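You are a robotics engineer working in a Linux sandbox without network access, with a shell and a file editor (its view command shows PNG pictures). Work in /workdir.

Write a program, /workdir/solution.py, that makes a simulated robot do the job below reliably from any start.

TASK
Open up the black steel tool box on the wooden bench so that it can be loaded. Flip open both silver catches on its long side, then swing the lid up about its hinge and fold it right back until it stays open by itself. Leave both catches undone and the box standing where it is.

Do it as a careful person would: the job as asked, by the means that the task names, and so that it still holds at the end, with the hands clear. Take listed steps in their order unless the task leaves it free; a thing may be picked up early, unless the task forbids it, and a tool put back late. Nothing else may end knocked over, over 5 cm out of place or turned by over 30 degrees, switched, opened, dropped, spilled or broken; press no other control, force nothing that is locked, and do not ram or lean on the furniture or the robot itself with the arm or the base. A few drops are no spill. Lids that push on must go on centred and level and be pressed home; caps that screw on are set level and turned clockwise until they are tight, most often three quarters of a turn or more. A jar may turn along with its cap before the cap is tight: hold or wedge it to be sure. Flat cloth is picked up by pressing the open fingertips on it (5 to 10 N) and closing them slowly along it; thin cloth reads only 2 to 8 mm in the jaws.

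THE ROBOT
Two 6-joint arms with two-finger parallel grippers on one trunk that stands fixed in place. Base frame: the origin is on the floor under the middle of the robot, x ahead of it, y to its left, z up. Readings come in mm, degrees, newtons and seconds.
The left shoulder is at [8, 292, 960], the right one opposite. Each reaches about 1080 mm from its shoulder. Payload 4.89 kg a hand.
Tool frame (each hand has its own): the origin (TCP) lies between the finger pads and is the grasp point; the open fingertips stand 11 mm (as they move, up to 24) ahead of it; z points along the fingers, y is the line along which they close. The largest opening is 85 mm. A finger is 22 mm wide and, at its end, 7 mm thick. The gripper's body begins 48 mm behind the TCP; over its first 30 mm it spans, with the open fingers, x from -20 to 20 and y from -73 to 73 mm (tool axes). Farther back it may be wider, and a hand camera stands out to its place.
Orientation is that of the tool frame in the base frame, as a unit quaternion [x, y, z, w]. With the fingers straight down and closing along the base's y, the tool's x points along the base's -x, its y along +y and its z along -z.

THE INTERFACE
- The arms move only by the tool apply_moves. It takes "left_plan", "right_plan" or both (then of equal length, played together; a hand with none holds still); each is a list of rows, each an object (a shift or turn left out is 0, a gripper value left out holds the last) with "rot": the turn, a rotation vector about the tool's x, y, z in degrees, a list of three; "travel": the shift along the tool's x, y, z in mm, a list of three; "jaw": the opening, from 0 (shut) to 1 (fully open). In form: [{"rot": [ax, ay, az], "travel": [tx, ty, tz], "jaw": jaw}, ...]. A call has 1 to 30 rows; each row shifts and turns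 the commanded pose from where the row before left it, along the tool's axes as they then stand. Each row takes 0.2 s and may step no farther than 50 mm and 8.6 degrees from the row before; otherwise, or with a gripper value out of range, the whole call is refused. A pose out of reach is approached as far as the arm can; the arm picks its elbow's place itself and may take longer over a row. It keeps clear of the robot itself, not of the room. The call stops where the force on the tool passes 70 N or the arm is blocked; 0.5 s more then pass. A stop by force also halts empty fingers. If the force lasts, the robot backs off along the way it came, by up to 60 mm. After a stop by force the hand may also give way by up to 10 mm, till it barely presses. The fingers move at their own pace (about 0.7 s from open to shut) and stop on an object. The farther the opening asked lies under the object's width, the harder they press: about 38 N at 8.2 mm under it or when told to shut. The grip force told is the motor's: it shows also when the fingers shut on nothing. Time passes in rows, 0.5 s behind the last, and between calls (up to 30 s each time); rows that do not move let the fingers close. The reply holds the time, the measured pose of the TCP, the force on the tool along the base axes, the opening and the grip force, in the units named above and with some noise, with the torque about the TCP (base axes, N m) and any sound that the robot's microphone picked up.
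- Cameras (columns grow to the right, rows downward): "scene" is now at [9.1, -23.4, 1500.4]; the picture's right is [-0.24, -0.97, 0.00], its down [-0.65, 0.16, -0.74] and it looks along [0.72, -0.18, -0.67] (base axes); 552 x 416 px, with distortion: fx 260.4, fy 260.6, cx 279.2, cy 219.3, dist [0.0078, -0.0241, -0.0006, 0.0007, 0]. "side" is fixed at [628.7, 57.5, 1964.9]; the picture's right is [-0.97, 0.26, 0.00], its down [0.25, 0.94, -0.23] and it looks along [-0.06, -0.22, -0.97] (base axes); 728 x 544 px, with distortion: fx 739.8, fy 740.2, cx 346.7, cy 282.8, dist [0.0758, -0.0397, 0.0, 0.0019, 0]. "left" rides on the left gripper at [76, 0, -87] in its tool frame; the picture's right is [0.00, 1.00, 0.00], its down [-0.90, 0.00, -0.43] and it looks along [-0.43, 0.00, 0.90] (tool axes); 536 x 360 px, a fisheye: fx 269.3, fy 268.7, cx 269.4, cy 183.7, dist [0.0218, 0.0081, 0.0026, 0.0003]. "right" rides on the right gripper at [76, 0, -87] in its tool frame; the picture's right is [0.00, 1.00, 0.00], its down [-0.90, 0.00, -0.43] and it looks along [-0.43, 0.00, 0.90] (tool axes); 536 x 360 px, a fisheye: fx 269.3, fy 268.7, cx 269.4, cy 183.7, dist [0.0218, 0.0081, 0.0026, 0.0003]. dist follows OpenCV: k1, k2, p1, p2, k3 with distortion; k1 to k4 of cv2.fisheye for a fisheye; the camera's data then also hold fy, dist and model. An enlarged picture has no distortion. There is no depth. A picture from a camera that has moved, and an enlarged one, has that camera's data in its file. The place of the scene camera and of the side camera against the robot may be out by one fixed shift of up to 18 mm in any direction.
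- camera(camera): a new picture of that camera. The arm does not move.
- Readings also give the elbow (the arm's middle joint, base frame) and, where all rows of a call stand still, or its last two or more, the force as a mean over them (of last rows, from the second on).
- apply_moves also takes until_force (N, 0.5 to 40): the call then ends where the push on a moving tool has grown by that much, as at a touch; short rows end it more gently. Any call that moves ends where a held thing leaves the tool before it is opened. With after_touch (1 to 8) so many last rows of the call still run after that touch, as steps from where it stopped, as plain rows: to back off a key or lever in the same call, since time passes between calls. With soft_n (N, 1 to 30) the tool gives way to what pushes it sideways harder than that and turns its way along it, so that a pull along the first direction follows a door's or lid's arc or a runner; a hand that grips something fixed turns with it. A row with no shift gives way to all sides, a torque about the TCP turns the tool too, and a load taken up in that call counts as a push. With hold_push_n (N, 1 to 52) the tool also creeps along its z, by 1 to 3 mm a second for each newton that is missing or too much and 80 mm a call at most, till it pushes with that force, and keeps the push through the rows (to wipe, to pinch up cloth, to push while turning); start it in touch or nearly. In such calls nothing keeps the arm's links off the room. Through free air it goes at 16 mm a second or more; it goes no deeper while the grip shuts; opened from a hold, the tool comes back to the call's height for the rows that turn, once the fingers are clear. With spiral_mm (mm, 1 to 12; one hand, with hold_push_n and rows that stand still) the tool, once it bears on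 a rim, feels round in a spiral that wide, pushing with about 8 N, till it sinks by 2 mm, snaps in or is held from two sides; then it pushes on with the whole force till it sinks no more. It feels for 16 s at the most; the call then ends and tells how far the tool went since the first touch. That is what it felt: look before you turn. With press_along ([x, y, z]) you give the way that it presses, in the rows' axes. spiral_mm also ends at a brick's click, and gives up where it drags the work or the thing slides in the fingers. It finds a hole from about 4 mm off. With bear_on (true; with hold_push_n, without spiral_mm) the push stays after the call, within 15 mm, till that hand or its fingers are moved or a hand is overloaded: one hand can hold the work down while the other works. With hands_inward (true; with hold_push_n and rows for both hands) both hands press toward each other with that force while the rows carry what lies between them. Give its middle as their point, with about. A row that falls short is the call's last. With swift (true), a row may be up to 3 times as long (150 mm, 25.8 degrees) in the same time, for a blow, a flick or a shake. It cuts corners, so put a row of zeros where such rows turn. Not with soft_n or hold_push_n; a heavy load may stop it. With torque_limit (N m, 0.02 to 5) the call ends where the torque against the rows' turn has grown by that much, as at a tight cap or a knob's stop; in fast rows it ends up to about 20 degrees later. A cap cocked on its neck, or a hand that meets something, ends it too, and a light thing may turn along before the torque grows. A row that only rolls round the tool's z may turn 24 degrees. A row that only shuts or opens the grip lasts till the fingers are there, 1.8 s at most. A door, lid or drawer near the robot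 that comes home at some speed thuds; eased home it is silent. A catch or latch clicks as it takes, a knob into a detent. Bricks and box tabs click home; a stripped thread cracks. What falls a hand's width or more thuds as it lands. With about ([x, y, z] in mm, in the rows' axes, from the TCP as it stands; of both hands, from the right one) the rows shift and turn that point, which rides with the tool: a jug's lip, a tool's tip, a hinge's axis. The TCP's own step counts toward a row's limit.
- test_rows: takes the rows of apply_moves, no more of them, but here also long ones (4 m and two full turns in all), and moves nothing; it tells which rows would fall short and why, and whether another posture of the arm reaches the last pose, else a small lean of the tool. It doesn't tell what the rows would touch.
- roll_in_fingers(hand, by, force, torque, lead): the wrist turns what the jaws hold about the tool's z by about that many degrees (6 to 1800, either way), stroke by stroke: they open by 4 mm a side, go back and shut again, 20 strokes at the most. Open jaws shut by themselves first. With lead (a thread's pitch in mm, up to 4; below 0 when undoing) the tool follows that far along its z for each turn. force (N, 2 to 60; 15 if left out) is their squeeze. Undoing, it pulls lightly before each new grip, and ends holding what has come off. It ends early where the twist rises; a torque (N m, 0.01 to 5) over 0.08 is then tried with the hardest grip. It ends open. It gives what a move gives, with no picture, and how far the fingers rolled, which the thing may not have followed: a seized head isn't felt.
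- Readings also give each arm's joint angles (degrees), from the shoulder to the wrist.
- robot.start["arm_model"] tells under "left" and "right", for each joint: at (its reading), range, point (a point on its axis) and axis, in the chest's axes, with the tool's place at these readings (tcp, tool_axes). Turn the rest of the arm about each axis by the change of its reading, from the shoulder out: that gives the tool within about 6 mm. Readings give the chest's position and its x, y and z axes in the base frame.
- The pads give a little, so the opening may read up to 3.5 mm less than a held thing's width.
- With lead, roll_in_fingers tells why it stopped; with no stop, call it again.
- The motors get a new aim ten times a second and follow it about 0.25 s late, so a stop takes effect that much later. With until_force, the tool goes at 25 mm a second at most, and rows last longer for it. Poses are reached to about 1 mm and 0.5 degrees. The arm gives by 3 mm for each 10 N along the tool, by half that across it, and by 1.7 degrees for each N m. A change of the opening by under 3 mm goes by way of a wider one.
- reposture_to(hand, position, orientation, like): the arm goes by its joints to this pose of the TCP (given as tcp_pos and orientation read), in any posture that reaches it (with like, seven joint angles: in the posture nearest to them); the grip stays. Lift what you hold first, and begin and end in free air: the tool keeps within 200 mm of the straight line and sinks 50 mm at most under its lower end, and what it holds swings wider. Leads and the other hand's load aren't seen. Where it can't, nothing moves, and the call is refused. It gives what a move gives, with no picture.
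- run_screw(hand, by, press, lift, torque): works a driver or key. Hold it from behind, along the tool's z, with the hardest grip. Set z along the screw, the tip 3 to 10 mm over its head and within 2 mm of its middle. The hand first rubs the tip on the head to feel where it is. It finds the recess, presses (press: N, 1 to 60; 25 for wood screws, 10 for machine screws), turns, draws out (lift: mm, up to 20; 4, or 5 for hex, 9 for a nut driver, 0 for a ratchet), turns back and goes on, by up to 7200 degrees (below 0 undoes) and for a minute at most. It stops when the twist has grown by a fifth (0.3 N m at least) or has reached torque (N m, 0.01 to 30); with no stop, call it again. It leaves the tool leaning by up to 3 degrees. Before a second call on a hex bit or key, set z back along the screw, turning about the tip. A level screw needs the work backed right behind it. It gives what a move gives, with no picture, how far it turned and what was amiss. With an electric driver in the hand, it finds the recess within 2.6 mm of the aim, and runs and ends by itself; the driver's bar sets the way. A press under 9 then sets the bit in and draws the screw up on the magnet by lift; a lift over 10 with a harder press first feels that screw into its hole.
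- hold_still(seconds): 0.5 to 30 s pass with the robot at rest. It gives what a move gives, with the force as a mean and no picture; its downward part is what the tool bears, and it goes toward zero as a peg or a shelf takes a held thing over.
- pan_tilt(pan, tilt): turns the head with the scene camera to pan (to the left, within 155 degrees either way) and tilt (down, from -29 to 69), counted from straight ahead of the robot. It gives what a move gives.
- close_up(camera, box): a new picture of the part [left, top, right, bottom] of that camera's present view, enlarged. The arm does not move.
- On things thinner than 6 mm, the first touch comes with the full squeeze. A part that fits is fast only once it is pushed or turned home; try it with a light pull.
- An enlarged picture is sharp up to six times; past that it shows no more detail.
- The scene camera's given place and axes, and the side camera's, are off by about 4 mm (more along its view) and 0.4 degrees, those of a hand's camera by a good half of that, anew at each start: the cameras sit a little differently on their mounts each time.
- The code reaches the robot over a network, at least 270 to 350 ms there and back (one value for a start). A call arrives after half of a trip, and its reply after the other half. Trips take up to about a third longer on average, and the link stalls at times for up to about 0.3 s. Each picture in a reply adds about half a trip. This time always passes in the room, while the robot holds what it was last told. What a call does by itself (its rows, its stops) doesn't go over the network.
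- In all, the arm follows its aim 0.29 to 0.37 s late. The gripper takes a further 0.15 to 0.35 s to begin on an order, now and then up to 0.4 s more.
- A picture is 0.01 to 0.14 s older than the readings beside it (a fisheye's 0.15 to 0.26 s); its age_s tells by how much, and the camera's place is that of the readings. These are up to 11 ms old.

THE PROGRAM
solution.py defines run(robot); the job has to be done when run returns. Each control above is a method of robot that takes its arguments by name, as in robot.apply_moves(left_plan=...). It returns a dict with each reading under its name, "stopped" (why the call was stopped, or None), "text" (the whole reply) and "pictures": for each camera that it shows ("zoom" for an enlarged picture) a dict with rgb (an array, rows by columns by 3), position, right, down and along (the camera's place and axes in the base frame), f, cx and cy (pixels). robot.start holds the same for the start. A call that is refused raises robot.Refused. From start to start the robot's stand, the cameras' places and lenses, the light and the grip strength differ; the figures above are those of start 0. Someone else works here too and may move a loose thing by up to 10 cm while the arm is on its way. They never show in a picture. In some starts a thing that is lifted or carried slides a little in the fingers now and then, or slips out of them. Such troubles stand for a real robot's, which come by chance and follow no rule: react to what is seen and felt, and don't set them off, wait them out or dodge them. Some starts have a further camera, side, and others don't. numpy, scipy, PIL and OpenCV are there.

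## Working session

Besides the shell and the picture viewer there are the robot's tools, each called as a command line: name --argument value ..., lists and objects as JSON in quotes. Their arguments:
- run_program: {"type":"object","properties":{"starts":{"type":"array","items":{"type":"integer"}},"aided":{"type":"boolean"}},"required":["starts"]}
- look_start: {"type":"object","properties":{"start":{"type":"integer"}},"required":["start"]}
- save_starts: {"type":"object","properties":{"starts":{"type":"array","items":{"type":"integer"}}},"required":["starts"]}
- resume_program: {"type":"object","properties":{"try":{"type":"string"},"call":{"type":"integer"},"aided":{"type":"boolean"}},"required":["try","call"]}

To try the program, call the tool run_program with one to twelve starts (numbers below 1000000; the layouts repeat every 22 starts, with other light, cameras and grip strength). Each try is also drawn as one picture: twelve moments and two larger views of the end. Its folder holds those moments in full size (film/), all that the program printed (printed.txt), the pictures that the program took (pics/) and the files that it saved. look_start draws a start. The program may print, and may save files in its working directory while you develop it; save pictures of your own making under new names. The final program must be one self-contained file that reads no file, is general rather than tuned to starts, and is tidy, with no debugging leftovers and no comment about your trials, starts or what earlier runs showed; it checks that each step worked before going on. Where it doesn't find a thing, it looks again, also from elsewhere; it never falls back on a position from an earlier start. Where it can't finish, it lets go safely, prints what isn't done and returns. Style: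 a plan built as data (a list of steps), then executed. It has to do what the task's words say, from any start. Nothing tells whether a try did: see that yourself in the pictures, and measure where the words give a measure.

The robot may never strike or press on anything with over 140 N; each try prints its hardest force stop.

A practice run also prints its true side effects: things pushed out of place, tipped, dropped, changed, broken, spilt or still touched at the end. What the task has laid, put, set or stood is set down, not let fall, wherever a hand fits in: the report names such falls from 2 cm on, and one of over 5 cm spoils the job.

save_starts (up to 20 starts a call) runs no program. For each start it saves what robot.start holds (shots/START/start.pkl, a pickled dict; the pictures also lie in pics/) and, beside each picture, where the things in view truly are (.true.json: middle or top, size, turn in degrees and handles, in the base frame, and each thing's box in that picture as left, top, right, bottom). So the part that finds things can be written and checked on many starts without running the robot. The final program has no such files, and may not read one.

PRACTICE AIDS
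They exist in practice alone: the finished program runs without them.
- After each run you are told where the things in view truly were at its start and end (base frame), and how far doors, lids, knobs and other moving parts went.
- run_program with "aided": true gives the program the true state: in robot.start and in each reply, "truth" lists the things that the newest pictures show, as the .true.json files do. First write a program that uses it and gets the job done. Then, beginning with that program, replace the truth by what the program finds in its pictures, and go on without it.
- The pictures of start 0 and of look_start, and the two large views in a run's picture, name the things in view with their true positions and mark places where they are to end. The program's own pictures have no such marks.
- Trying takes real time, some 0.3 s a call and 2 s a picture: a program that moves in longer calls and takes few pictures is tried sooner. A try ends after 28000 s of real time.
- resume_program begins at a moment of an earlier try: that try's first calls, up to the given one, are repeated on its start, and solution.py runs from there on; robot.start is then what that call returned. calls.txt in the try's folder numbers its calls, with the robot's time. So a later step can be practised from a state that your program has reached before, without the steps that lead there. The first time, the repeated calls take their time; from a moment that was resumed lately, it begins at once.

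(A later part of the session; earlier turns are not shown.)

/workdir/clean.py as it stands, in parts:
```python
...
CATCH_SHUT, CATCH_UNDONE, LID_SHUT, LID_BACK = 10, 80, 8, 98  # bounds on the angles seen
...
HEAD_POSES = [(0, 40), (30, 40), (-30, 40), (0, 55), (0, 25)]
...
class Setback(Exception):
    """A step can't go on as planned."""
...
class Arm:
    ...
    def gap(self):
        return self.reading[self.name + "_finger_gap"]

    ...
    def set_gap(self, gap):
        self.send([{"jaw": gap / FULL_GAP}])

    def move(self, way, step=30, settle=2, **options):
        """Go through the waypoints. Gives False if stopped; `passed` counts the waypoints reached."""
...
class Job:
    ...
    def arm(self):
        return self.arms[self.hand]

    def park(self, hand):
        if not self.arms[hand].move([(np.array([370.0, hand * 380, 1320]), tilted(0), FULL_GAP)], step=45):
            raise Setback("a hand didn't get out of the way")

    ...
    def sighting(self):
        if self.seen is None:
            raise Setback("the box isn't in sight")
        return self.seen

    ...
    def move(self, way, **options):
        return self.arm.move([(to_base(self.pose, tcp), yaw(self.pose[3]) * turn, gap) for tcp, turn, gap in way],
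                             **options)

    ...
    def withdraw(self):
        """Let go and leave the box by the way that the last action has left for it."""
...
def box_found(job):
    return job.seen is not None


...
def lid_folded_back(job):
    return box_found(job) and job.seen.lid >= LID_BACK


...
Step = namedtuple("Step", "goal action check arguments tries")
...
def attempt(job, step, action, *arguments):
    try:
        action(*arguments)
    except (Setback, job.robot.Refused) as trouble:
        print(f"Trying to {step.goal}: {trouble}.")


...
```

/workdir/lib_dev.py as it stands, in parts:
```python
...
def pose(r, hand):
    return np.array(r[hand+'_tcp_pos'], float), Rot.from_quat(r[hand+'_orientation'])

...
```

```bash
cd /workdir && sed -n '1,45p' clean.py && echo ... && sed -n '/^# -* motion/,$p' clean.py
```

```text
"""Open the tool box: flip both catches open, then fold the lid right back.

Lengths are in mm and angles in degrees. The box's frame has its origin in the middle of the seam
between lid and case, on the side with the catches; x points into the box, y to the left and z up.
A pose of the box is (x, y, z, yaw) in the base frame. A waypoint is (TCP, orientation, jaw gap).
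"""
import itertools
from collections import namedtuple

import cv2
import numpy as np
from scipy.spatial.transform import Rotation

X, Y, Z = np.eye(3)
LEFT, RIGHT = 1, -1

# The tool box, in its own frame.
DEPTH, HALF_WIDTH, BOTTOM, TOP = 200.0, 200.0, -123.0, 43.0
CROWN = 44.0  # the lid's top, inside its rounded edges
HINGE = np.array([202.0, 0.0, 0.0])
LIP_RADIUS, LIP_UNDERSIDE, LIP_TOP = 214.0, 5.5, 8.5
CATCH_Y, CATCH_HALF_WIDTH, HEAD_HALF_WIDTH = 110.0, 16.0, 17.0
CATCH_PIVOT = np.array([-4.0, 0.0, -31.0])
CATCH_GRIP = np.array([-5.5, 0.0, 37.0])  # from the pivot, with the catch shut
CATCH_SWING = 105  # a little past its stop, since the catch lags behind the fingers
CATCH_SHUT, CATCH_UNDONE, LID_SHUT, LID_BACK = 10, 80, 8, 98  # bounds on the angles seen

# The gripper.
FULL_GAP, FINGER_HALF_WIDTH, FINGER_THICKNESS = 85.0, 11.0, 7.0
ASTRIDE_GAP, PINCH_GAP = 60.0, 28.5  # on either side of a catch, and pinching it lightly
FEEL_GAP, CAGE_GAP, WIDE_GAP = 22.0, 9.0, 28.0  # above and below the lid's lip
LIP_TILT, LIP_SLANT = 76.0, 25.0  # the tilt keeps the forearm off the bench
TOUCH_LEAD = 0.8  # how far a fingertip seems to be past the face that it touches

# Where to look: a range of poses for the box, and places in its frame for the hand with its camera.
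WORKSPACE = (680, 0, 970, 0), (330, 550, 180, 35)
HEAD_POSES = [(0, 40), (30, 40), (-30, 40), (0, 55), (0, 25)]
LOOKOUTS = np.array([(-146, 0, 272), (-146, 0, 272), (-190, 0, 320), (-160, 70, 300), (-160, -70, 300)], float)


class Setback(Exception):
    """A step can't go on as planned."""


# ---------------------------------------------------------------- geometry
...
# ---------------------------------------------------------------- motion

class Arm:
    """One arm. It keeps track of its commanded pose, since the rows of a call are relative to that."""

    def __init__(self, robot, name):
        self.robot, self.name, self.reading = robot, name, robot.start
        self.tcp, self.turn = self.measured()
        self.passed = 0

    def measured(self):
        return (np.array(self.reading[self.name + "_tcp_pos"], float),
                Rotation.from_quat(self.reading[self.name + "_orientation"]))

    def gap(self):
        return self.reading[self.name + "_finger_gap"]

    def send(self, rows, **options):
        self.reading = self.robot.apply_moves(**{self.name + "_plan": rows}, **options)
        return self.reading["stopped"]

    def set_gap(self, gap):
        self.send([{"jaw": gap / FULL_GAP}])

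    def move(self, way, step=30, settle=2, **options):
        """Go through the waypoints. Gives False if stopped; `passed` counts the waypoints reached."""
        rows, trace = [], []
        tcp, turn = self.tcp, self.turn
        for index, (target, target_turn, gap) in enumerate(way):
            shift, swing = target - tcp, (turn.inv() * target_turn).as_rotvec(degrees=True)
            count = int(np.ceil(max(np.linalg.norm(shift) / step, np.linalg.norm(swing) / 7, 1e-6)))
            for _ in range(count):
                rows.append({"travel": turn.inv().apply(shift / count).tolist(),
                             "rot": (swing / count).tolist(), "jaw": gap / FULL_GAP})
                trace.append([(tcp + part * shift / count,
                               turn * Rotation.from_rotvec(part * swing / count, degrees=True), index)
                              for part in np.linspace(0, 1, 11)])
                tcp, turn, _ = trace[-1][-1]
        rows += [{"travel": [0, 0, 0]}] * settle
        trace += [[(tcp, turn, len(way))]] * settle
        for first in range(0, len(rows), 30):
            stopped = self.send(rows[first:first + 30], **options)
            if stopped:
                here = self.measured()[0]
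                self.tcp, self.turn, self.passed = min(itertools.chain(*trace[first:first + 30]),
                                                       key=lambda point: np.linalg.norm(point[0] - here))
                if "measured one" in stopped:
                    self.tcp, self.turn = self.measured()
                return False
            self.tcp, self.turn, _ = trace[first:first + 30][-1][-1]
        self.passed = len(way)
        if np.linalg.norm(self.measured()[0] - self.tcp) > 8:
            self.tcp, self.turn = self.measured()
            return False
        return True

    def fingertips(self):
        """The corners of both fingertips in the base frame, the upper finger last."""
        tcp, turn = self.measured()
        half, ahead = self.gap() / 2, tip_reach(self.gap())
        fingers = [tcp + turn.apply([(x, side * y, ahead) for x in (-FINGER_HALF_WIDTH, FINGER_HALF_WIDTH)
                                     for y in (half, half + FINGER_THICKNESS)]) for side in (1, -1)]
        return sorted(fingers, key=lambda corners: corners[:, 2].mean())

    def look(self):
        picture = self.robot.camera(camera=self.name)["pictures"][self.name]
        return HandView(picture, *self.measured(), self.gap())


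class Job:
    """What is known about the box, and the moves of the working hand in the box's frame."""

    def __init__(self, robot):
        self.robot = robot
        self.arms = {LEFT: Arm(robot, "left"), RIGHT: Arm(robot, "right")}
        self.hand = self.pose = self.height = self.seen = self.doubted = None
        self.way_out = []
        self.room_pictures = self.look_around()

    @property
    def arm(self):
        return self.arms[self.hand]

    def park(self, hand):
        if not self.arms[hand].move([(np.array([370.0, hand * 380, 1320]), tilted(0), FULL_GAP)], step=45):
            raise Setback("a hand didn't get out of the way")

    def look_around(self):
        """Pictures of the bench from ever other sides, each taken only when it is asked for."""
        pictures = self.robot.start["pictures"]
        yield pictures["scene"]
        for hand in self.arms:
            self.park(hand)
        for pan, tilt in HEAD_POSES:
            self.robot.pan_tilt(pan=pan, tilt=tilt)
            yield self.robot.camera(camera="scene")["pictures"]["scene"]
        if "side" in pictures:
            yield self.robot.camera(camera="side")["pictures"]["side"]

    def sighting(self):
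        if self.seen is None:
            raise Setback("the box isn't in sight")
        return self.seen

    def here(self, gap):
        return to_box(self.pose, self.arm.tcp), yaw(-self.pose[3]) * self.arm.turn, gap

    def move(self, way, **options):
        return self.arm.move([(to_base(self.pose, tcp), yaw(self.pose[3]) * turn, gap) for tcp, turn, gap in way],
                             **options)

    def go(self, way, **options):
        if not self.move(way, **options):
            raise Setback("the hand was stopped on its way")

    def survey(self):
        """Look at the whole box from above, and again from elsewhere if it isn't seen clearly."""
        self.seen = None
        for lookout in LOOKOUTS:
            self.go([(lookout, tilted(40), 0)], settle=3)
            sighting = self.arm.look().read_box(self.pose)
            if sighting:
                off_centre = np.linalg.norm(sighting.pose[:3] - self.pose[:3])
                self.pose, self.seen = sighting.pose.copy(), sighting
                if self.height is not None:
                    self.pose[2] = self.height
                if off_centre < 40:
                    return
        raise Setback("the box isn't seen clearly")

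    def approach(self, hover):
        """Come down in front of the box and make sure that it hasn't been moved meanwhile.

        Gives its pose as seen from close by. A doubt about it is settled by the next survey.
        """
        above = shifted(hover, (-30, 0, 70))
        self.go([above], settle=0)
        self.way_out = [above]
        self.go([hover], step=5, until_force=6)
        pose = self.arm.look().match_box(self.sighting())
        if pose is None and (self.doubted is None or np.linalg.norm(self.doubted - self.pose) > 5):
            self.doubted = self.pose.copy()
            raise Setback("the box seems to have moved")
        self.way_out = [hover, above]
        return self.pose if pose is None else pose

    def touch(self, shift, gap):
        """Creep along the shift until a finger touches. Gives the fingertips' corners in the box's frame."""
        if self.move([shifted(self.here(gap), shift)], step=1, settle=0, until_force=2.5):
            raise Setback("the fingers felt nothing where the box should be")
        return [to_box(self.pose, corners) for corners in self.arm.fingertips()]

    def correct(self, shift):
        self.pose[:3] = to_base(self.pose, shift)

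    def feel_front(self, waypoint):
        """Correct the pose by touching the box's front, from a waypoint that is 15 mm short of it."""
        self.go([waypoint], step=5, settle=1, until_force=4)
        self.correct((np.max(self.touch(30 * X, waypoint[2]), axis=(0, 1))[0] - TOUCH_LEAD) * X)

    def withdraw(self):
        """Let go and leave the box by the way that the last action has left for it."""
        way, self.way_out = self.way_out, []
        if way:
            if abs(way[0][2] - self.arm.gap()) > 3:
                self.arm.set_gap(way[0][2])
            self.go(way, step=15, settle=0)


# ---------------------------------------------------------------- actions and their checks

def find_box(job):
    for picture in job.room_pictures:
        pose, score = search_box(picture, *WORKSPACE)
        if score > 0.55:
            job.pose, job.hand = pose, LEFT if pose[1] > 0 else RIGHT
            job.park(-job.hand)
            return
    raise Setback("no tool box is in sight")


def feel_height(job):
    """Touch the top of the lid, between its front edge and the handle."""
    job.sighting()
    on_top = np.array([40, 0, CROWN]) - tip_reach(0) * tilted(10).apply(Z), tilted(10), 0
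    job.way_out = [shifted(on_top, 60 * Z)]
    job.go(job.way_out, settle=0)
    job.go([shifted(on_top, 16 * Z)], step=5, settle=1, until_force=4)
    job.height = job.pose[2] + np.min(job.touch(-30 * Z, 0), axis=(0, 1))[2] - TOUCH_LEAD - CROWN


def flip_catch(job, side):
    """Pinch the head of the catch and swing it down about its pivot."""
    angle = job.sighting().catches[side]
    astride = at_catch(side, 0, ASTRIDE_GAP)
    job.pose[:2] = job.approach(shifted(astride, (-75, 0, 10)))[:2]
    job.feel_front(shifted(astride, -14 * X))
    job.go([shifted(astride, -X), shifted(at_catch(side, angle, ASTRIDE_GAP), -X)], step=5, settle=1)
    flank = np.mean(job.touch(26 * Y, ASTRIDE_GAP), axis=(0, 1))[1] - job.arm.gap() / 2 - TOUCH_LEAD
    job.correct((flank + HEAD_HALF_WIDTH - side * CATCH_Y) * Y)
    job.go([shifted(at_catch(side, angle, ASTRIDE_GAP), -X)], step=5, settle=1)
    job.arm.set_gap(PINCH_GAP)
    if job.arm.gap() < PINCH_GAP + 1.5:
        raise Setback("the catch isn't between the fingers")
    arc = [at_catch(side, a, PINCH_GAP) for a in range(angle + 5, CATCH_SWING + 1, 5)]
    job.move(arc, step=6, until_force=14)
    job.way_out.insert(0, shifted(job.here(ASTRIDE_GAP), (-35, 0, 30)))


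def hook_lip(job):
    """Feel for the lid's front and the top of its lip, then take the lip loosely between the fingers."""
    astride = shifted(at_lip(job.hand, 0, LIP_TILT, FEEL_GAP, 0), -10 * Z)
    job.approach(shifted(astride, (-70, 0, 70)))
    job.go([shifted(astride, -30 * X)], step=5, settle=0, until_force=4)
    job.way_out.insert(0, shifted(astride, -30 * X))
    job.feel_front(shifted(astride, -10 * X))
    job.go([shifted(job.here(FEEL_GAP), -3 * X)])
    job.correct((job.touch(-18 * Z, FEEL_GAP)[1][:, 2].min() - TOUCH_LEAD - LIP_TOP) * Z)
    job.go([shifted(job.here(FEEL_GAP), 5 * Z)], settle=0)
    cage = shifted(raising_way(job.hand, [0])[0], -2 * Z)
    job.go([cage], settle=3)
    job.way_out = [cage, shifted(cage, -25 * X)] + job.way_out[1:]


def raise_lid(job, angles, **options):
    """Carry the lid up. The way out lowers it again along the same arc."""
    way = raising_way(job.hand, angles)
    arrived = job.move(way, **options)
    job.way_out = way[:job.arm.passed][::-1] + job.way_out
    if not arrived:
        raise Setback("the lid doesn't give")


def lid_is_ajar(job):
    """Whether the dark inside of the box shows where the front of the shut lid would be."""
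    view, across = job.arm.look(), np.linspace(-160, 160, 33)
    opening = view.brightness(job.pose, [(0, y, z) for y in across for z in (15, 25, 35)])
    case = view.brightness(job.pose, [(0, y, z) for y in across for z in (-20, -50, -80)])
    return opening < 0.6 * case


def fold_lid(job):
    """Lift the lid by its lip, swing it over its hinge and ease it down against its stop."""
    if job.sighting().lid > LID_SHUT:
        raise Setback("the lid stands half open")
    hook_lip(job)
    raise_lid(job, range(2, 17, 2), step=10, until_force=7)
    if not lid_is_ajar(job):
        raise Setback("the lid didn't come up with the fingers")
    raise_lid(job, np.linspace(18, 83, 28), step=12, until_force=15)
    job.move(resting_way(job.hand), step=8)
    clear = shifted(job.here(WIDE_GAP), -60 * tilted(34).apply(Z))
    job.way_out = [clear, (np.array([-50.0, 0, 300]), clear[1], 0)]


def box_found(job):
    return job.seen is not None


def height_known(job):
    return job.height is not None


def catch_undone(job, side):
    return box_found(job) and job.seen.catches[side] >= CATCH_UNDONE


def lid_folded_back(job):
    return box_found(job) and job.seen.lid >= LID_BACK


# ---------------------------------------------------------------- the plan

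Step = namedtuple("Step", "goal action check arguments tries")

PLAN = [
    Step("find the tool box", find_box, box_found, (), 5),
    Step("feel how high the box stands", feel_height, height_known, (), 3),
    Step("flip open the left catch", flip_catch, catch_undone, (LEFT,), 4),
    Step("flip open the right catch", flip_catch, catch_undone, (RIGHT,), 4),
    Step("fold the lid right back", fold_lid, lid_folded_back, (), 4),
]


def attempt(job, step, action, *arguments):
    try:
        action(*arguments)
    except (Setback, job.robot.Refused) as trouble:
        print(f"Trying to {step.goal}: {trouble}.")


def carry_out(job, step):
    """Act, let go and look at the result, until the step's check holds or its tries are used up."""
    for _ in range(step.tries):
        if step.check(job, *step.arguments):
            break
        attempt(job, step, step.action, job, *step.arguments)
        if job.pose is not None:
            attempt(job, step, job.withdraw)
            attempt(job, step, job.survey)
    return step.check(job, *step.arguments)


def run(robot):
    job = Job(robot)
    for step in PLAN:
        if not carry_out(job, step):
            break
    undone = [step.goal for step in PLAN if not step.check(job, *step.arguments)]
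    print("Not done: " + "; ".join(undone) + "." if undone else "Both catches are undone and the lid stands open.")
```

View /workdir/runs/016_start1/film.png

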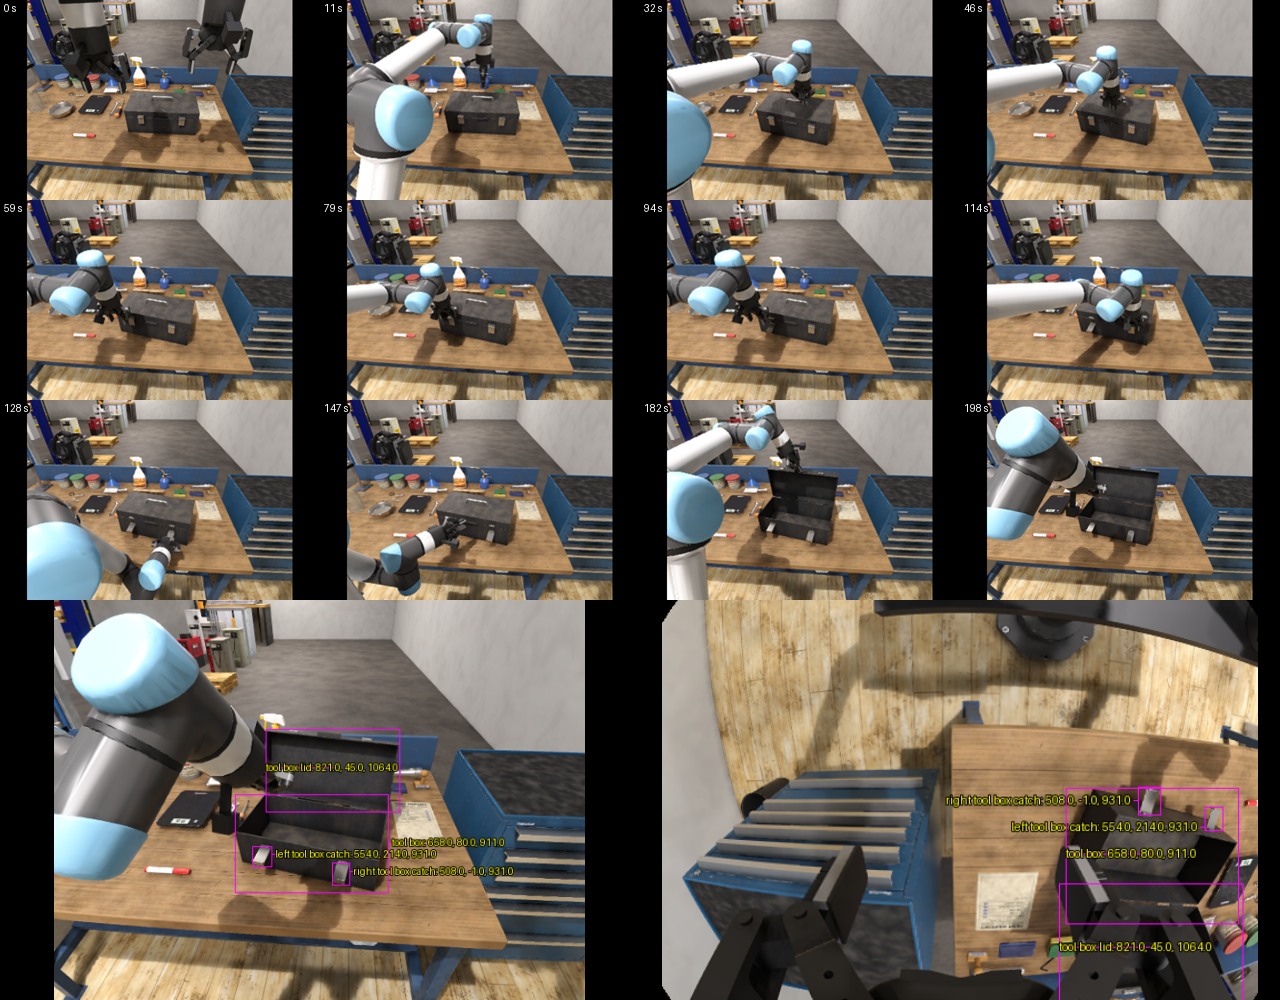

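```bash
cd /workdir && python3 - <<'EOF'
s=open('clean.py').read()
def rep(a,b):
    global s
    assert s.count(a)==1,(s.count(a),a); s=s.replace(a,b)
rep('''        """Pictures of the bench from ever other sides, each taken only when it is asked for."""
        pictures = self.robot.start["pictures"]
        yield pictures["scene"]
        for hand in self.arms:
            self.park(hand)
        for pan, tilt in HEAD_POSES:
''','''        """Pictures of the bench in one direction after another, each taken only when it is asked for."""
        pictures = self.robot.start["pictures"]
        yield pictures["scene"]
        for pan, tilt in HEAD_POSES:
            for hand in self.arms:
                self.park(hand)
''')
rep("self.hand = self.pose = self.height = self.seen = self.doubted = None\n        self.way_out = []\n",
'''self.hand = None  # the hand that does the work
        self.pose = self.height = None  # the box's place, as seen and then corrected by touch
        self.first_seen = self.seen = None  # the first and the latest sighting
        self.doubted = None  # a pose that a close view didn't bear out
        self.way_out = []  # waypoints that take the hand safely off the box
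''')
rep('''        """Look at the whole box from above, and again from elsewhere if it isn't seen clearly."""
        self.seen = None
''','''        """Withdraw and look at the whole box from above, and again from elsewhere if it isn't seen clearly."""
        self.seen = None
        self.withdraw()
''')
rep("""                self.pose, self.seen = sighting.pose.copy(), sighting
""","""                self.pose, self.seen = sighting.pose.copy(), sighting
                self.first_seen = self.first_seen or sighting
""")
a=s.index("    def withdraw(self):"); b=s.index("\n\n# ---------------------------------------------------------------- actions")
s=s[:a]+s[b:].replace("\n\n# ---","\n# ---",1)
rep('''    def survey(self):''','''    def withdraw(self):
        """Let go and leave the box by the way that the last action has left for it."""
        if not self.way_out:
            return
        if abs(self.way_out[0][2] - self.arm.gap()) > 3:
            self.arm.set_gap(self.way_out[0][2])
        out = self.move(self.way_out, step=15, settle=0)
        self.way_out = self.way_out[self.arm.passed:]
        if not out:
            raise Setback("the hand was stopped as it withdrew")

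    def survey(self):''')
rep("""            attempt(job, step, job.withdraw)
""","")
rep('''def lid_folded_back(job):
    return box_found(job) and job.seen.lid >= LID_BACK
''','''def lid_folded_back(job):
    return box_found(job) and job.seen.lid >= LID_BACK


def box_in_place(job):
    if not box_found(job):
        return False
    change = job.seen.pose - job.first_seen.pose
    return np.linalg.norm(change[:2]) < 30 and abs(change[3]) < 10
''')
rep('''fold_lid, lid_folded_back, (), 4),
''','''fold_lid, lid_folded_back, (), 4),
    Step("leave the box standing where it was", None, box_in_place, (), 0),
''')
rep('''    print("Not done: " + "; ".join(undone) + "." if undone else "Both catches are undone and the lid stands open.")
''','''    if undone:
        print("Not done, or not seen to be done: " + "; ".join(undone) + ".")
    else:
        print("Both catches are undone and the lid stands open.")
''')
open('clean.py','w').write(s)
EOF
cp clean.py solution.py && python3 -c "import solution" && awk 'length>120{print FILENAME": "FNR}' solution.py; sed -n '/^class Job/,/^def find_box/p' solution.py; grep -hoiE "'[^']*(sound|thud|click|heard)[^']*'" runs/009*/printed.txt | sort | uniq -c
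```

```text
class Job:
    """What is known about the box, and the moves of the working hand in the box's frame."""

    def __init__(self, robot):
        self.robot = robot
        self.arms = {LEFT: Arm(robot, "left"), RIGHT: Arm(robot, "right")}
        self.hand = None  # the hand that does the work
        self.pose = self.height = None  # the box's place, as seen and then corrected by touch
        self.first_seen = self.seen = None  # the first and the latest sighting
        self.doubted = None  # a pose that a close view didn't bear out
        self.way_out = []  # waypoints that take the hand safely off the box
        self.room_pictures = self.look_around()

    @property
    def arm(self):
        return self.arms[self.hand]

    def park(self, hand):
        if not self.arms[hand].move([(np.array([370.0, hand * 380, 1320]), tilted(0), FULL_GAP)], step=45):
            raise Setback("a hand didn't get out of the way")

    def look_around(self):
        """Pictures of the bench in one direction after another, each taken only when it is asked for."""
        pictures = self.robot.start["pictures"]
        yield pictures["scene"]
        for pan, tilt in HEAD_POSES:
            for hand in self.arms:
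                self.park(hand)
            self.robot.pan_tilt(pan=pan, tilt=tilt)
            yield self.robot.camera(camera="scene")["pictures"]["scene"]
        if "side" in pictures:
            yield self.robot.camera(camera="side")["pictures"]["side"]

    def sighting(self):
        if self.seen is None:
            raise Setback("the box isn't in sight")
        return self.seen

    def here(self, gap):
        return to_box(self.pose, self.arm.tcp), yaw(-self.pose[3]) * self.arm.turn, gap

    def move(self, way, **options):
        return self.arm.move([(to_base(self.pose, tcp), yaw(self.pose[3]) * turn, gap) for tcp, turn, gap in way],
                             **options)

    def go(self, way, **options):
        if not self.move(way, **options):
            raise Setback("the hand was stopped on its way")

    def withdraw(self):
        """Let go and leave the box by the way that the last action has left for it."""
        if not self.way_out:
            return
        if abs(self.way_out[0][2] - self.arm.gap()) > 3:
            self.arm.set_gap(self.way_out[0][2])
        out = self.move(self.way_out, step=15, settle=0)
        self.way_out = self.way_out[self.arm.passed:]
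        if not out:
            raise Setback("the hand was stopped as it withdrew")

    def survey(self):
        """Withdraw and look at the whole box from above, and again from elsewhere if it isn't seen clearly."""
        self.seen = None
        self.withdraw()
        for lookout in LOOKOUTS:
            self.go([(lookout, tilted(40), 0)], settle=3)
            sighting = self.arm.look().read_box(self.pose)
            if sighting:
                off_centre = np.linalg.norm(sighting.pose[:3] - self.pose[:3])
                self.pose, self.seen = sighting.pose.copy(), sighting
                self.first_seen = self.first_seen or sighting
                if self.height is not None:
                    self.pose[2] = self.height
                if off_centre < 40:
                    return
        raise Setback("the box isn't seen clearly")

    def approach(self, hover):
        """Come down in front of the box and make sure that it hasn't been moved meanwhile.

        Gives its pose as seen from close by. A doubt about it is settled by the next survey.
        """
        above = shifted(hover, (-30, 0, 70))
        self.go([above], settle=0)
        self.way_out = [above]
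        self.go([hover], step=5, until_force=6)
        pose = self.arm.look().match_box(self.sighting())
        if pose is None and (self.doubted is None or np.linalg.norm(self.doubted - self.pose) > 5):
            self.doubted = self.pose.copy()
            raise Setback("the box seems to have moved")
        self.way_out = [hover, above]
        return self.pose if pose is None else pose

    def touch(self, shift, gap):
        """Creep along the shift until a finger touches. Gives the fingertips' corners in the box's frame."""
        if self.move([shifted(self.here(gap), shift)], step=1, settle=0, until_force=2.5):
            raise Setback("the fingers felt nothing where the box should be")
        return [to_box(self.pose, corners) for corners in self.arm.fingertips()]

    def correct(self, shift):
        self.pose[:3] = to_base(self.pose, shift)

    def feel_front(self, waypoint):
        """Correct the pose by touching the box's front, from a waypoint that is 15 mm short of it."""
        self.go([waypoint], step=5, settle=1, until_force=4)
        self.correct((np.max(self.touch(30 * X, waypoint[2]), axis=(0, 1))[0] - TOUCH_LEAD) * X)


# ---------------------------------------------------------------- actions and their checks

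def find_box(job):
```

run_program --starts '[200,201,202,203,204,205,206,207,208,209,210,211]'

```text
start 200: the program ran to its end; ended at 168 s after 54 calls; force stops 0; side effects: none; picture: runs/017_start200/film.png
truly, at the start (base frame, mm): left tool box catch middle [590.0, 110.0, 973.0], turned to 0.2 degrees (shut 0.0, open 100.0); right tool box catch middle [590.0, -110.0, 973.0], turned to 0.2 degrees (shut 0.0, open 100.0); tool box lid middle [698.0, 0.0, 1009.0], turned to -0.0 degrees (shut 0.0, open 105.0)
truly, at the end (base frame, mm): left tool box catch middle [567.0, 110.0, 931.0], turned to 100.0 degrees (shut 0.0, open 100.0); right tool box catch middle [567.0, -110.0, 931.0], turned to 100.0 degrees (shut 0.0, open 100.0); tool box lid middle [864.0, 0.0, 1064.0], turned to 105.0 degrees (shut 0.0, open 105.0); tool box middle [697.0, 0.0, 911.0], turned -90.0 degrees
truly, parts that move: left tool box catch turns from 0 (shut) to 100 (open) degrees: 0.2 at the start, 0 to 100 on the way, 100 at the end; right tool box catch turns from 0 (shut) to 100 (open) degrees: 0.2 at the start, 0 to 100 on the way, 100 at the end; tool box lid turns from 0 (shut) to 105 (open) degrees: -0 at the start, -0 to 105 on the way, 105 at the end; parts scale tare button slides from 0 (shut) to 2 (open) mm: -0 at the start, -0 to -0 on the way, -0 at the end; degreaser spray trigger turns from 0 (shut) to 20 (open) degrees: -0 at the start, -0 to -0 on the way, -0 at the end
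Both catches are undone and the lid stands open.

start 201: the program ran to its end; ended at 163 s after 54 calls; force stops 0; side effects: none; picture: runs/017_start201/film.png
truly, at the start (base frame, mm): left tool box catch middle [640.0, 60.0, 973.0], turned to 0.2 degrees (shut 0.0, open 100.0); right tool box catch middle [640.0, -160.0, 973.0], turned to 0.2 degrees (shut 0.0, open 100.0); tool box lid middle [748.0, -50.0, 1009.0], turned to -0.0 degrees (shut 0.0, open 105.0)
truly, at the end (base frame, mm): left tool box catch middle [618.0, 60.0, 931.0], turned to 100.0 degrees (shut 0.0, open 100.0); right tool box catch middle [617.0, -160.0, 931.0], turned to 99.4 degrees (shut 0.0, open 100.0); tool box lid middle [914.0, -50.0, 1064.0], turned to 105.0 degrees (shut 0.0, open 105.0); tool box middle [748.0, -50.0, 911.0], turned -90.0 degrees
truly, parts that move: left tool box catch turns from 0 (shut) to 100 (open) degrees: 0.2 at the start, 0.1 to 100 on the way, 100 at the end; right tool box catch turns from 0 (shut) to 100 (open) degrees: 0.2 at the start, 0 to 99.4 on the way, 99.4 at the end; tool box lid turns from 0 (shut) to 105 (open) degrees: -0 at the start, -0 to 105 on the way, 105 at the end; parts scale tare button slides from 0 (shut) to 2 (open) mm: -0 at the start, -0 to -0 on the way, -0 at the end; degreaser spray trigger turns from 0 (shut) to 20 (open) degrees: -0 at the start, -0 to -0 on the way, -0 at the end
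Both catches are undone and the lid stands open.

start 202: the program ran to its end; ended at 165 s after 54 calls; force stops 0; side effects: none; picture: runs/017_start202/film.png
truly, at the start (base frame, mm): left tool box catch middle [590.0, 160.0, 973.0], turned to 0.2 degrees (shut 0.0, open 100.0); right tool box catch middle [590.0, -60.0, 973.0], turned to 0.2 degrees (shut 0.0, open 100.0); tool box lid middle [698.0, 50.0, 1009.0], turned to -0.0 degrees (shut 0.0, open 105.0)
truly, at the end (base frame, mm): left tool box catch middle [567.0, 160.0, 931.0], turned to 100.0 degrees (shut 0.0, open 100.0); right tool box catch middle [567.0, -60.0, 933.0], turned to 96.3 degrees (shut 0.0, open 100.0); tool box lid middle [864.0, 50.0, 1064.0], turned to 105.0 degrees (shut 0.0, open 105.0); tool box middle [698.0, 50.0, 911.0], turned -90.0 degrees
truly, parts that move: left tool box catch turns from 0 (shut) to 100 (open) degrees: 0.2 at the start, 0.2 to 100 on the way, 100 at the end; right tool box catch turns from 0 (shut) to 100 (open) degrees: 0.2 at the start, 0.1 to 96.3 on the way, 96.3 at the end; tool box lid turns from 0 (shut) to 105 (open) degrees: -0 at the start, -0 to 105 on the way, 105 at the end; parts scale tare button slides from 0 (shut) to 2 (open) mm: -0 at the start, -0 to -0 on the way, -0 at the end; degreaser spray trigger turns from 0 (shut) to 20 (open) degrees: -0 at the start, -0 to -0 on the way, -0 at the end
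Both catches are undone and the lid stands open.

start 203: the program ran to its end; ended at 161 s after 54 calls; force stops 0; side effects: none; picture: runs/017_start203/film.png
truly, at the start (base frame, mm): left tool box catch middle [590.0, 110.0, 973.0], turned to 0.2 degrees (shut 0.0, open 100.0); right tool box catch middle [590.0, -110.0, 973.0], turned to 0.2 degrees (shut 0.0, open 100.0); tool box lid middle [698.0, 0.0, 1009.0], turned to -0.0 degrees (shut 0.0, open 105.0)
truly, at the end (base frame, mm): left tool box catch middle [567.0, 110.0, 931.0], turned to 99.7 degrees (shut 0.0, open 100.0); right tool box catch middle [567.0, -110.0, 931.0], turned to 100.0 degrees (shut 0.0, open 100.0); tool box lid middle [864.0, 0.0, 1064.0], turned to 105.0 degrees (shut 0.0, open 105.0); tool box middle [697.0, 0.0, 911.0], turned -90.0 degrees
truly, parts that move: left tool box catch turns from 0 (shut) to 100 (open) degrees: 0.2 at the start, 0 to 99.7 on the way, 99.7 at the end; right tool box catch turns from 0 (shut) to 100 (open) degrees: 0.2 at the start, 0 to 100 on the way, 100 at the end; tool box lid turns from 0 (shut) to 105 (open) degrees: -0 at the start, -0 to 105 on the way, 105 at the end; parts scale tare button slides from 0 (shut) to 2 (open) mm: -0 at the start, -0 to -0 on the way, -0 at the end; degreaser spray trigger turns from 0 (shut) to 20 (open) degrees: -0 at the start, -0 to -0 on the way, -0 at the end
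Both catches are undone and the lid stands open.

start 204: the program ran to its end; ended at 168 s after 54 calls; force stops 0; side effects: none; picture: runs/017_start204/film.png
truly, at the start (base frame, mm): left tool box catch middle [640.0, 60.0, 973.0], turned to 0.2 degrees (shut 0.0, open 100.0); right tool box catch middle [640.0, -160.0, 973.0], turned to 0.2 degrees (shut 0.0, open 100.0); tool box lid middle [748.0, -50.0, 1009.0], turned to -0.0 degrees (shut 0.0, open 105.0)
truly, at the end (base frame, mm): left tool box catch middle [617.0, 61.0, 931.0], turned to 100.0 degrees (shut 0.0, open 100.0); right tool box catch middle [617.0, -159.0, 932.0], turned to 98.5 degrees (shut 0.0, open 100.0); tool box lid middle [914.0, -50.0, 1064.0], turned to 105.0 degrees (shut 0.0, open 105.0); tool box middle [747.0, -50.0, 911.0], turned -90.0 degrees
truly, parts that move: left tool box catch turns from 0 (shut) to 100 (open) degrees: 0.2 at the start, 0.1 to 100 on the way, 100 at the end; right tool box catch turns from 0 (shut) to 100 (open) degrees: 0.2 at the start, 0 to 98.5 on the way, 98.5 at the end; tool box lid turns from 0 (shut) to 105 (open) degrees: -0 at the start, -0 to 105 on the way, 105 at the end; parts scale tare button slides from 0 (shut) to 2 (open) mm: -0 at the start, -0 to -0 on the way, -0 at the end; degreaser spray trigger turns from 0 (shut) to 20 (open) degrees: -0 at the start, -0 to -0 on the way, -0 at the end
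Both catches are undone and the lid stands open.

start 205: the program ran to its end; ended at 162 s after 54 calls; force stops 0; side effects: none; picture: runs/017_start205/film.png
truly, at the start (base frame, mm): left tool box catch middle [590.0, 160.0, 973.0], turned to 0.2 degrees (shut 0.0, open 100.0); right tool box catch middle [590.0, -60.0, 973.0], turned to 0.2 degrees (shut 0.0, open 100.0); tool box lid middle [698.0, 50.0, 1009.0], turned to -0.0 degrees (shut 0.0, open 105.0)
truly, at the end (base frame, mm): left tool box catch middle [567.0, 160.0, 931.0], turned to 100.0 degrees (shut 0.0, open 100.0); right tool box catch middle [567.0, -60.0, 931.0], turned to 100.0 degrees (shut 0.0, open 100.0); tool box lid middle [864.0, 50.0, 1064.0], turned to 105.0 degrees (shut 0.0, open 105.0); tool box middle [697.0, 50.0, 911.0], turned -90.0 degrees
truly, parts that move: left tool box catch turns from 0 (shut) to 100 (open) degrees: 0.2 at the start, 0.1 to 100 on the way, 100 at the end; right tool box catch turns from 0 (shut) to 100 (open) degrees: 0.2 at the start, 0.1 to 100 on the way, 100 at the end; tool box lid turns from 0 (shut) to 105 (open) degrees: -0 at the start, -0 to 105 on the way, 105 at the end; parts scale tare button slides from 0 (shut) to 2 (open) mm: -0 at the start, -0 to -0 on the way, -0 at the end
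Both catches are undone and the lid stands open.

start 206: the program ran to its end; ended at 163 s after 54 calls; force stops 0; side effects: none; picture: runs/017_start206/film.png
truly, at the start (base frame, mm): left tool box catch middle [590.0, 110.0, 973.0], turned to 0.2 degrees (shut 0.0, open 100.0); right tool box catch middle [590.0, -110.0, 973.0], turned to 0.2 degrees (shut 0.0, open 100.0); tool box lid middle [698.0, 0.0, 1009.0], turned to -0.0 degrees (shut 0.0, open 105.0)
truly, at the end (base frame, mm): left tool box catch middle [567.0, 110.0, 931.0], turned to 100.0 degrees (shut 0.0, open 100.0); right tool box catch middle [567.0, -110.0, 931.0], turned to 100.0 degrees (shut 0.0, open 100.0); tool box lid middle [864.0, 0.0, 1064.0], turned to 105.0 degrees (shut 0.0, open 105.0); tool box middle [697.0, 0.0, 911.0], turned -90.0 degrees
truly, parts that move: left tool box catch turns from 0 (shut) to 100 (open) degrees: 0.2 at the start, 0.1 to 100 on the way, 100 at the end; right tool box catch turns from 0 (shut) to 100 (open) degrees: 0.2 at the start, 0.1 to 100 on the way, 100 at the end; tool box lid turns from 0 (shut) to 105 (open) degrees: -0 at the start, -0 to 105 on the way, 105 at the end; parts scale tare button slides from 0 (shut) to 2 (open) mm: -0 at the start, -0 to -0 on the way, -0 at the end
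Both catches are undone and the lid stands open.

start 207: the program ran to its end; ended at 164 s after 54 calls; force stops 0; side effects: none; picture: runs/017_start207/film.png
truly, at the start (base frame, mm): left tool box catch middle [590.0, 160.0, 973.0], turned to 0.2 degrees (shut 0.0, open 100.0); right tool box catch middle [590.0, -60.0, 973.0], turned to 0.2 degrees (shut 0.0, open 100.0); tool box lid middle [698.0, 50.0, 1009.0], turned to -0.0 degrees (shut 0.0, open 105.0)
truly, at the end (base frame, mm): left tool box catch middle [567.0, 160.0, 932.0], turned to 98.0 degrees (shut 0.0, open 100.0); right tool box catch middle [568.0, -60.0, 931.0], turned to 99.4 degrees (shut 0.0, open 100.0); tool box lid middle [864.0, 50.0, 1064.0], turned to 105.0 degrees (shut 0.0, open 105.0); tool box middle [698.0, 50.0, 911.0], turned -90.0 degrees
truly, parts that move: left tool box catch turns from 0 (shut) to 100 (open) degrees: 0.2 at the start, 0.1 to 98 on the way, 98 at the end; right tool box catch turns from 0 (shut) to 100 (open) degrees: 0.2 at the start, 0.1 to 99.4 on the way, 99.4 at the end; tool box lid turns from 0 (shut) to 105 (open) degrees: -0 at the start, -0 to 105 on the way, 105 at the end; parts scale tare button slides from 0 (shut) to 2 (open) mm: -0 at the start, -0 to -0 on the way, -0 at the end
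Both catches are undone and the lid stands open.

start 208: the program ran to its end; ended at 167 s after 54 calls; force stops 0; side effects: none; picture: runs/017_start208/film.png
truly, at the start (base frame, mm): left tool box catch middle [590.0, 110.0, 973.0], turned to 0.2 degrees (shut 0.0, open 100.0); right tool box catch middle [590.0, -110.0, 973.0], turned to 0.2 degrees (shut 0.0, open 100.0); tool box lid middle [698.0, 0.0, 1009.0], turned to -0.0 degrees (shut 0.0, open 105.0)
truly, at the end (base frame, mm): left tool box catch middle [567.0, 110.0, 931.0], turned to 100.0 degrees (shut 0.0, open 100.0); right tool box catch middle [567.0, -110.0, 931.0], turned to 100.0 degrees (shut 0.0, open 100.0); tool box lid middle [864.0, 0.0, 1064.0], turned to 105.0 degrees (shut 0.0, open 105.0); tool box middle [697.0, 0.0, 911.0], turned -90.0 degrees
truly, parts that move: left tool box catch turns from 0 (shut) to 100 (open) degrees: 0.2 at the start, 0.1 to 100 on the way, 100 at the end; right tool box catch turns from 0 (shut) to 100 (open) degrees: 0.2 at the start, -0 to 100 on the way, 100 at the end; tool box lid turns from 0 (shut) to 105 (open) degrees: -0 at the start, -0 to 105 on the way, 105 at the end; parts scale tare button slides from 0 (shut) to 2 (open) mm: -0 at the start, -0 to -0 on the way, -0 at the end
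Both catches are undone and the lid stands open.

start 209: the program ran to its end; ended at 165 s after 54 calls; force stops 0; side effects: none; picture: runs/017_start209/film.png
truly, at the start (base frame, mm): left tool box catch middle [590.0, 160.0, 973.0], turned to 0.2 degrees (shut 0.0, open 100.0); right tool box catch middle [590.0, -60.0, 973.0], turned to 0.2 degrees (shut 0.0, open 100.0); tool box lid middle [698.0, 50.0, 1009.0], turned to -0.0 degrees (shut 0.0, open 105.0)
truly, at the end (base frame, mm): left tool box catch middle [567.0, 160.0, 931.0], turned to 99.9 degrees (shut 0.0, open 100.0); right tool box catch middle [567.0, -60.0, 931.0], turned to 99.8 degrees (shut 0.0, open 100.0); tool box lid middle [864.0, 50.0, 1064.0], turned to 105.0 degrees (shut 0.0, open 105.0); tool box middle [697.0, 50.0, 911.0], turned -90.0 degrees
truly, parts that move: left tool box catch turns from 0 (shut) to 100 (open) degrees: 0.2 at the start, 0.1 to 99.9 on the way, 99.9 at the end; right tool box catch turns from 0 (shut) to 100 (open) degrees: 0.2 at the start, 0.1 to 99.8 on the way, 99.8 at the end; tool box lid turns from 0 (shut) to 105 (open) degrees: -0 at the start, -0 to 105 on the way, 105 at the end; parts scale tare button slides from 0 (shut) to 2 (open) mm: -0 at the start, -0 to -0 on the way, -0 at the end; degreaser spray trigger turns from 0 (shut) to 20 (open) degrees: -0 at the start, -0 to -0 on the way, -0 at the end
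Both catches are undone and the lid stands open.

start 210: the program ran to its end; ended at 164 s after 54 calls; force stops 0; side effects: none; picture: runs/017_start210/film.png
truly, at the start (base frame, mm): left tool box catch middle [590.0, 110.0, 973.0], turned to 0.2 degrees (shut 0.0, open 100.0); right tool box catch middle [590.0, -110.0, 973.0], turned to 0.2 degrees (shut 0.0, open 100.0); tool box lid middle [698.0, 0.0, 1009.0], turned to -0.0 degrees (shut 0.0, open 105.0)
truly, at the end (base frame, mm): left tool box catch middle [567.0, 111.0, 931.0], turned to 99.8 degrees (shut 0.0, open 100.0); right tool box catch middle [567.0, -109.0, 931.0], turned to 100.0 degrees (shut 0.0, open 100.0); tool box lid middle [864.0, 0.0, 1064.0], turned to 105.0 degrees (shut 0.0, open 105.0); tool box middle [697.0, 0.0, 911.0], turned -90.0 degrees
truly, parts that move: left tool box catch turns from 0 (shut) to 100 (open) degrees: 0.2 at the start, 0 to 99.8 on the way, 99.8 at the end; right tool box catch turns from 0 (shut) to 100 (open) degrees: 0.2 at the start, 0 to 100 on the way, 100 at the end; tool box lid turns from 0 (shut) to 105 (open) degrees: -0 at the start, -0 to 105 on the way, 105 at the end; parts scale tare button slides from 0 (shut) to 2 (open) mm: -0 at the start, -0 to -0 on the way, -0 at the end; degreaser spray trigger turns from 0 (shut) to 20 (open) degrees: -0 at the start, -0 to -0 on the way, -0 at the end
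Both catches are undone and the lid stands open.

start 211: the program ran to its end; ended at 167 s after 54 calls; force stops 0; side effects: none; picture: runs/017_start211/film.png
truly, at the start (base frame, mm): left tool box catch middle [590.0, 160.0, 973.0], turned to 0.2 degrees (shut 0.0, open 100.0); right tool box catch middle [590.0, -60.0, 973.0], turned to 0.2 degrees (shut 0.0, open 100.0); tool box lid middle [698.0, 50.0, 1009.0], turned to -0.0 degrees (shut 0.0, open 105.0)
truly, at the end (base frame, mm): left tool box catch middle [567.0, 160.0, 931.0], turned to 100.0 degrees (shut 0.0, open 100.0); right tool box catch middle [567.0, -60.0, 931.0], turned to 100.0 degrees (shut 0.0, open 100.0); tool box lid middle [864.0, 50.0, 1064.0], turned to 105.0 degrees (shut 0.0, open 105.0); tool box middle [697.0, 50.0, 911.0], turned -90.0 degrees
truly, parts that move: left tool box catch turns from 0 (shut) to 100 (open) degrees: 0.2 at the start, 0.2 to 100 on the way, 100 at the end; right tool box catch turns from 0 (shut) to 100 (open) degrees: 0.2 at the start, 0.1 to 100 on the way, 100 at the end; tool box lid turns from 0 (shut) to 105 (open) degrees: -0 at the start, -0 to 105 on the way, 105 at the end; parts scale tare button slides from 0 (shut) to 2 (open) mm: -0 at the start, -0 to -0 on the way, -0 at the end; degreaser spray trigger turns from 0 (shut) to 20 (open) degrees: -0 at the start, -0 to -0 on the way, -0 at the end
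Both catches are undone and the lid stands open.
```

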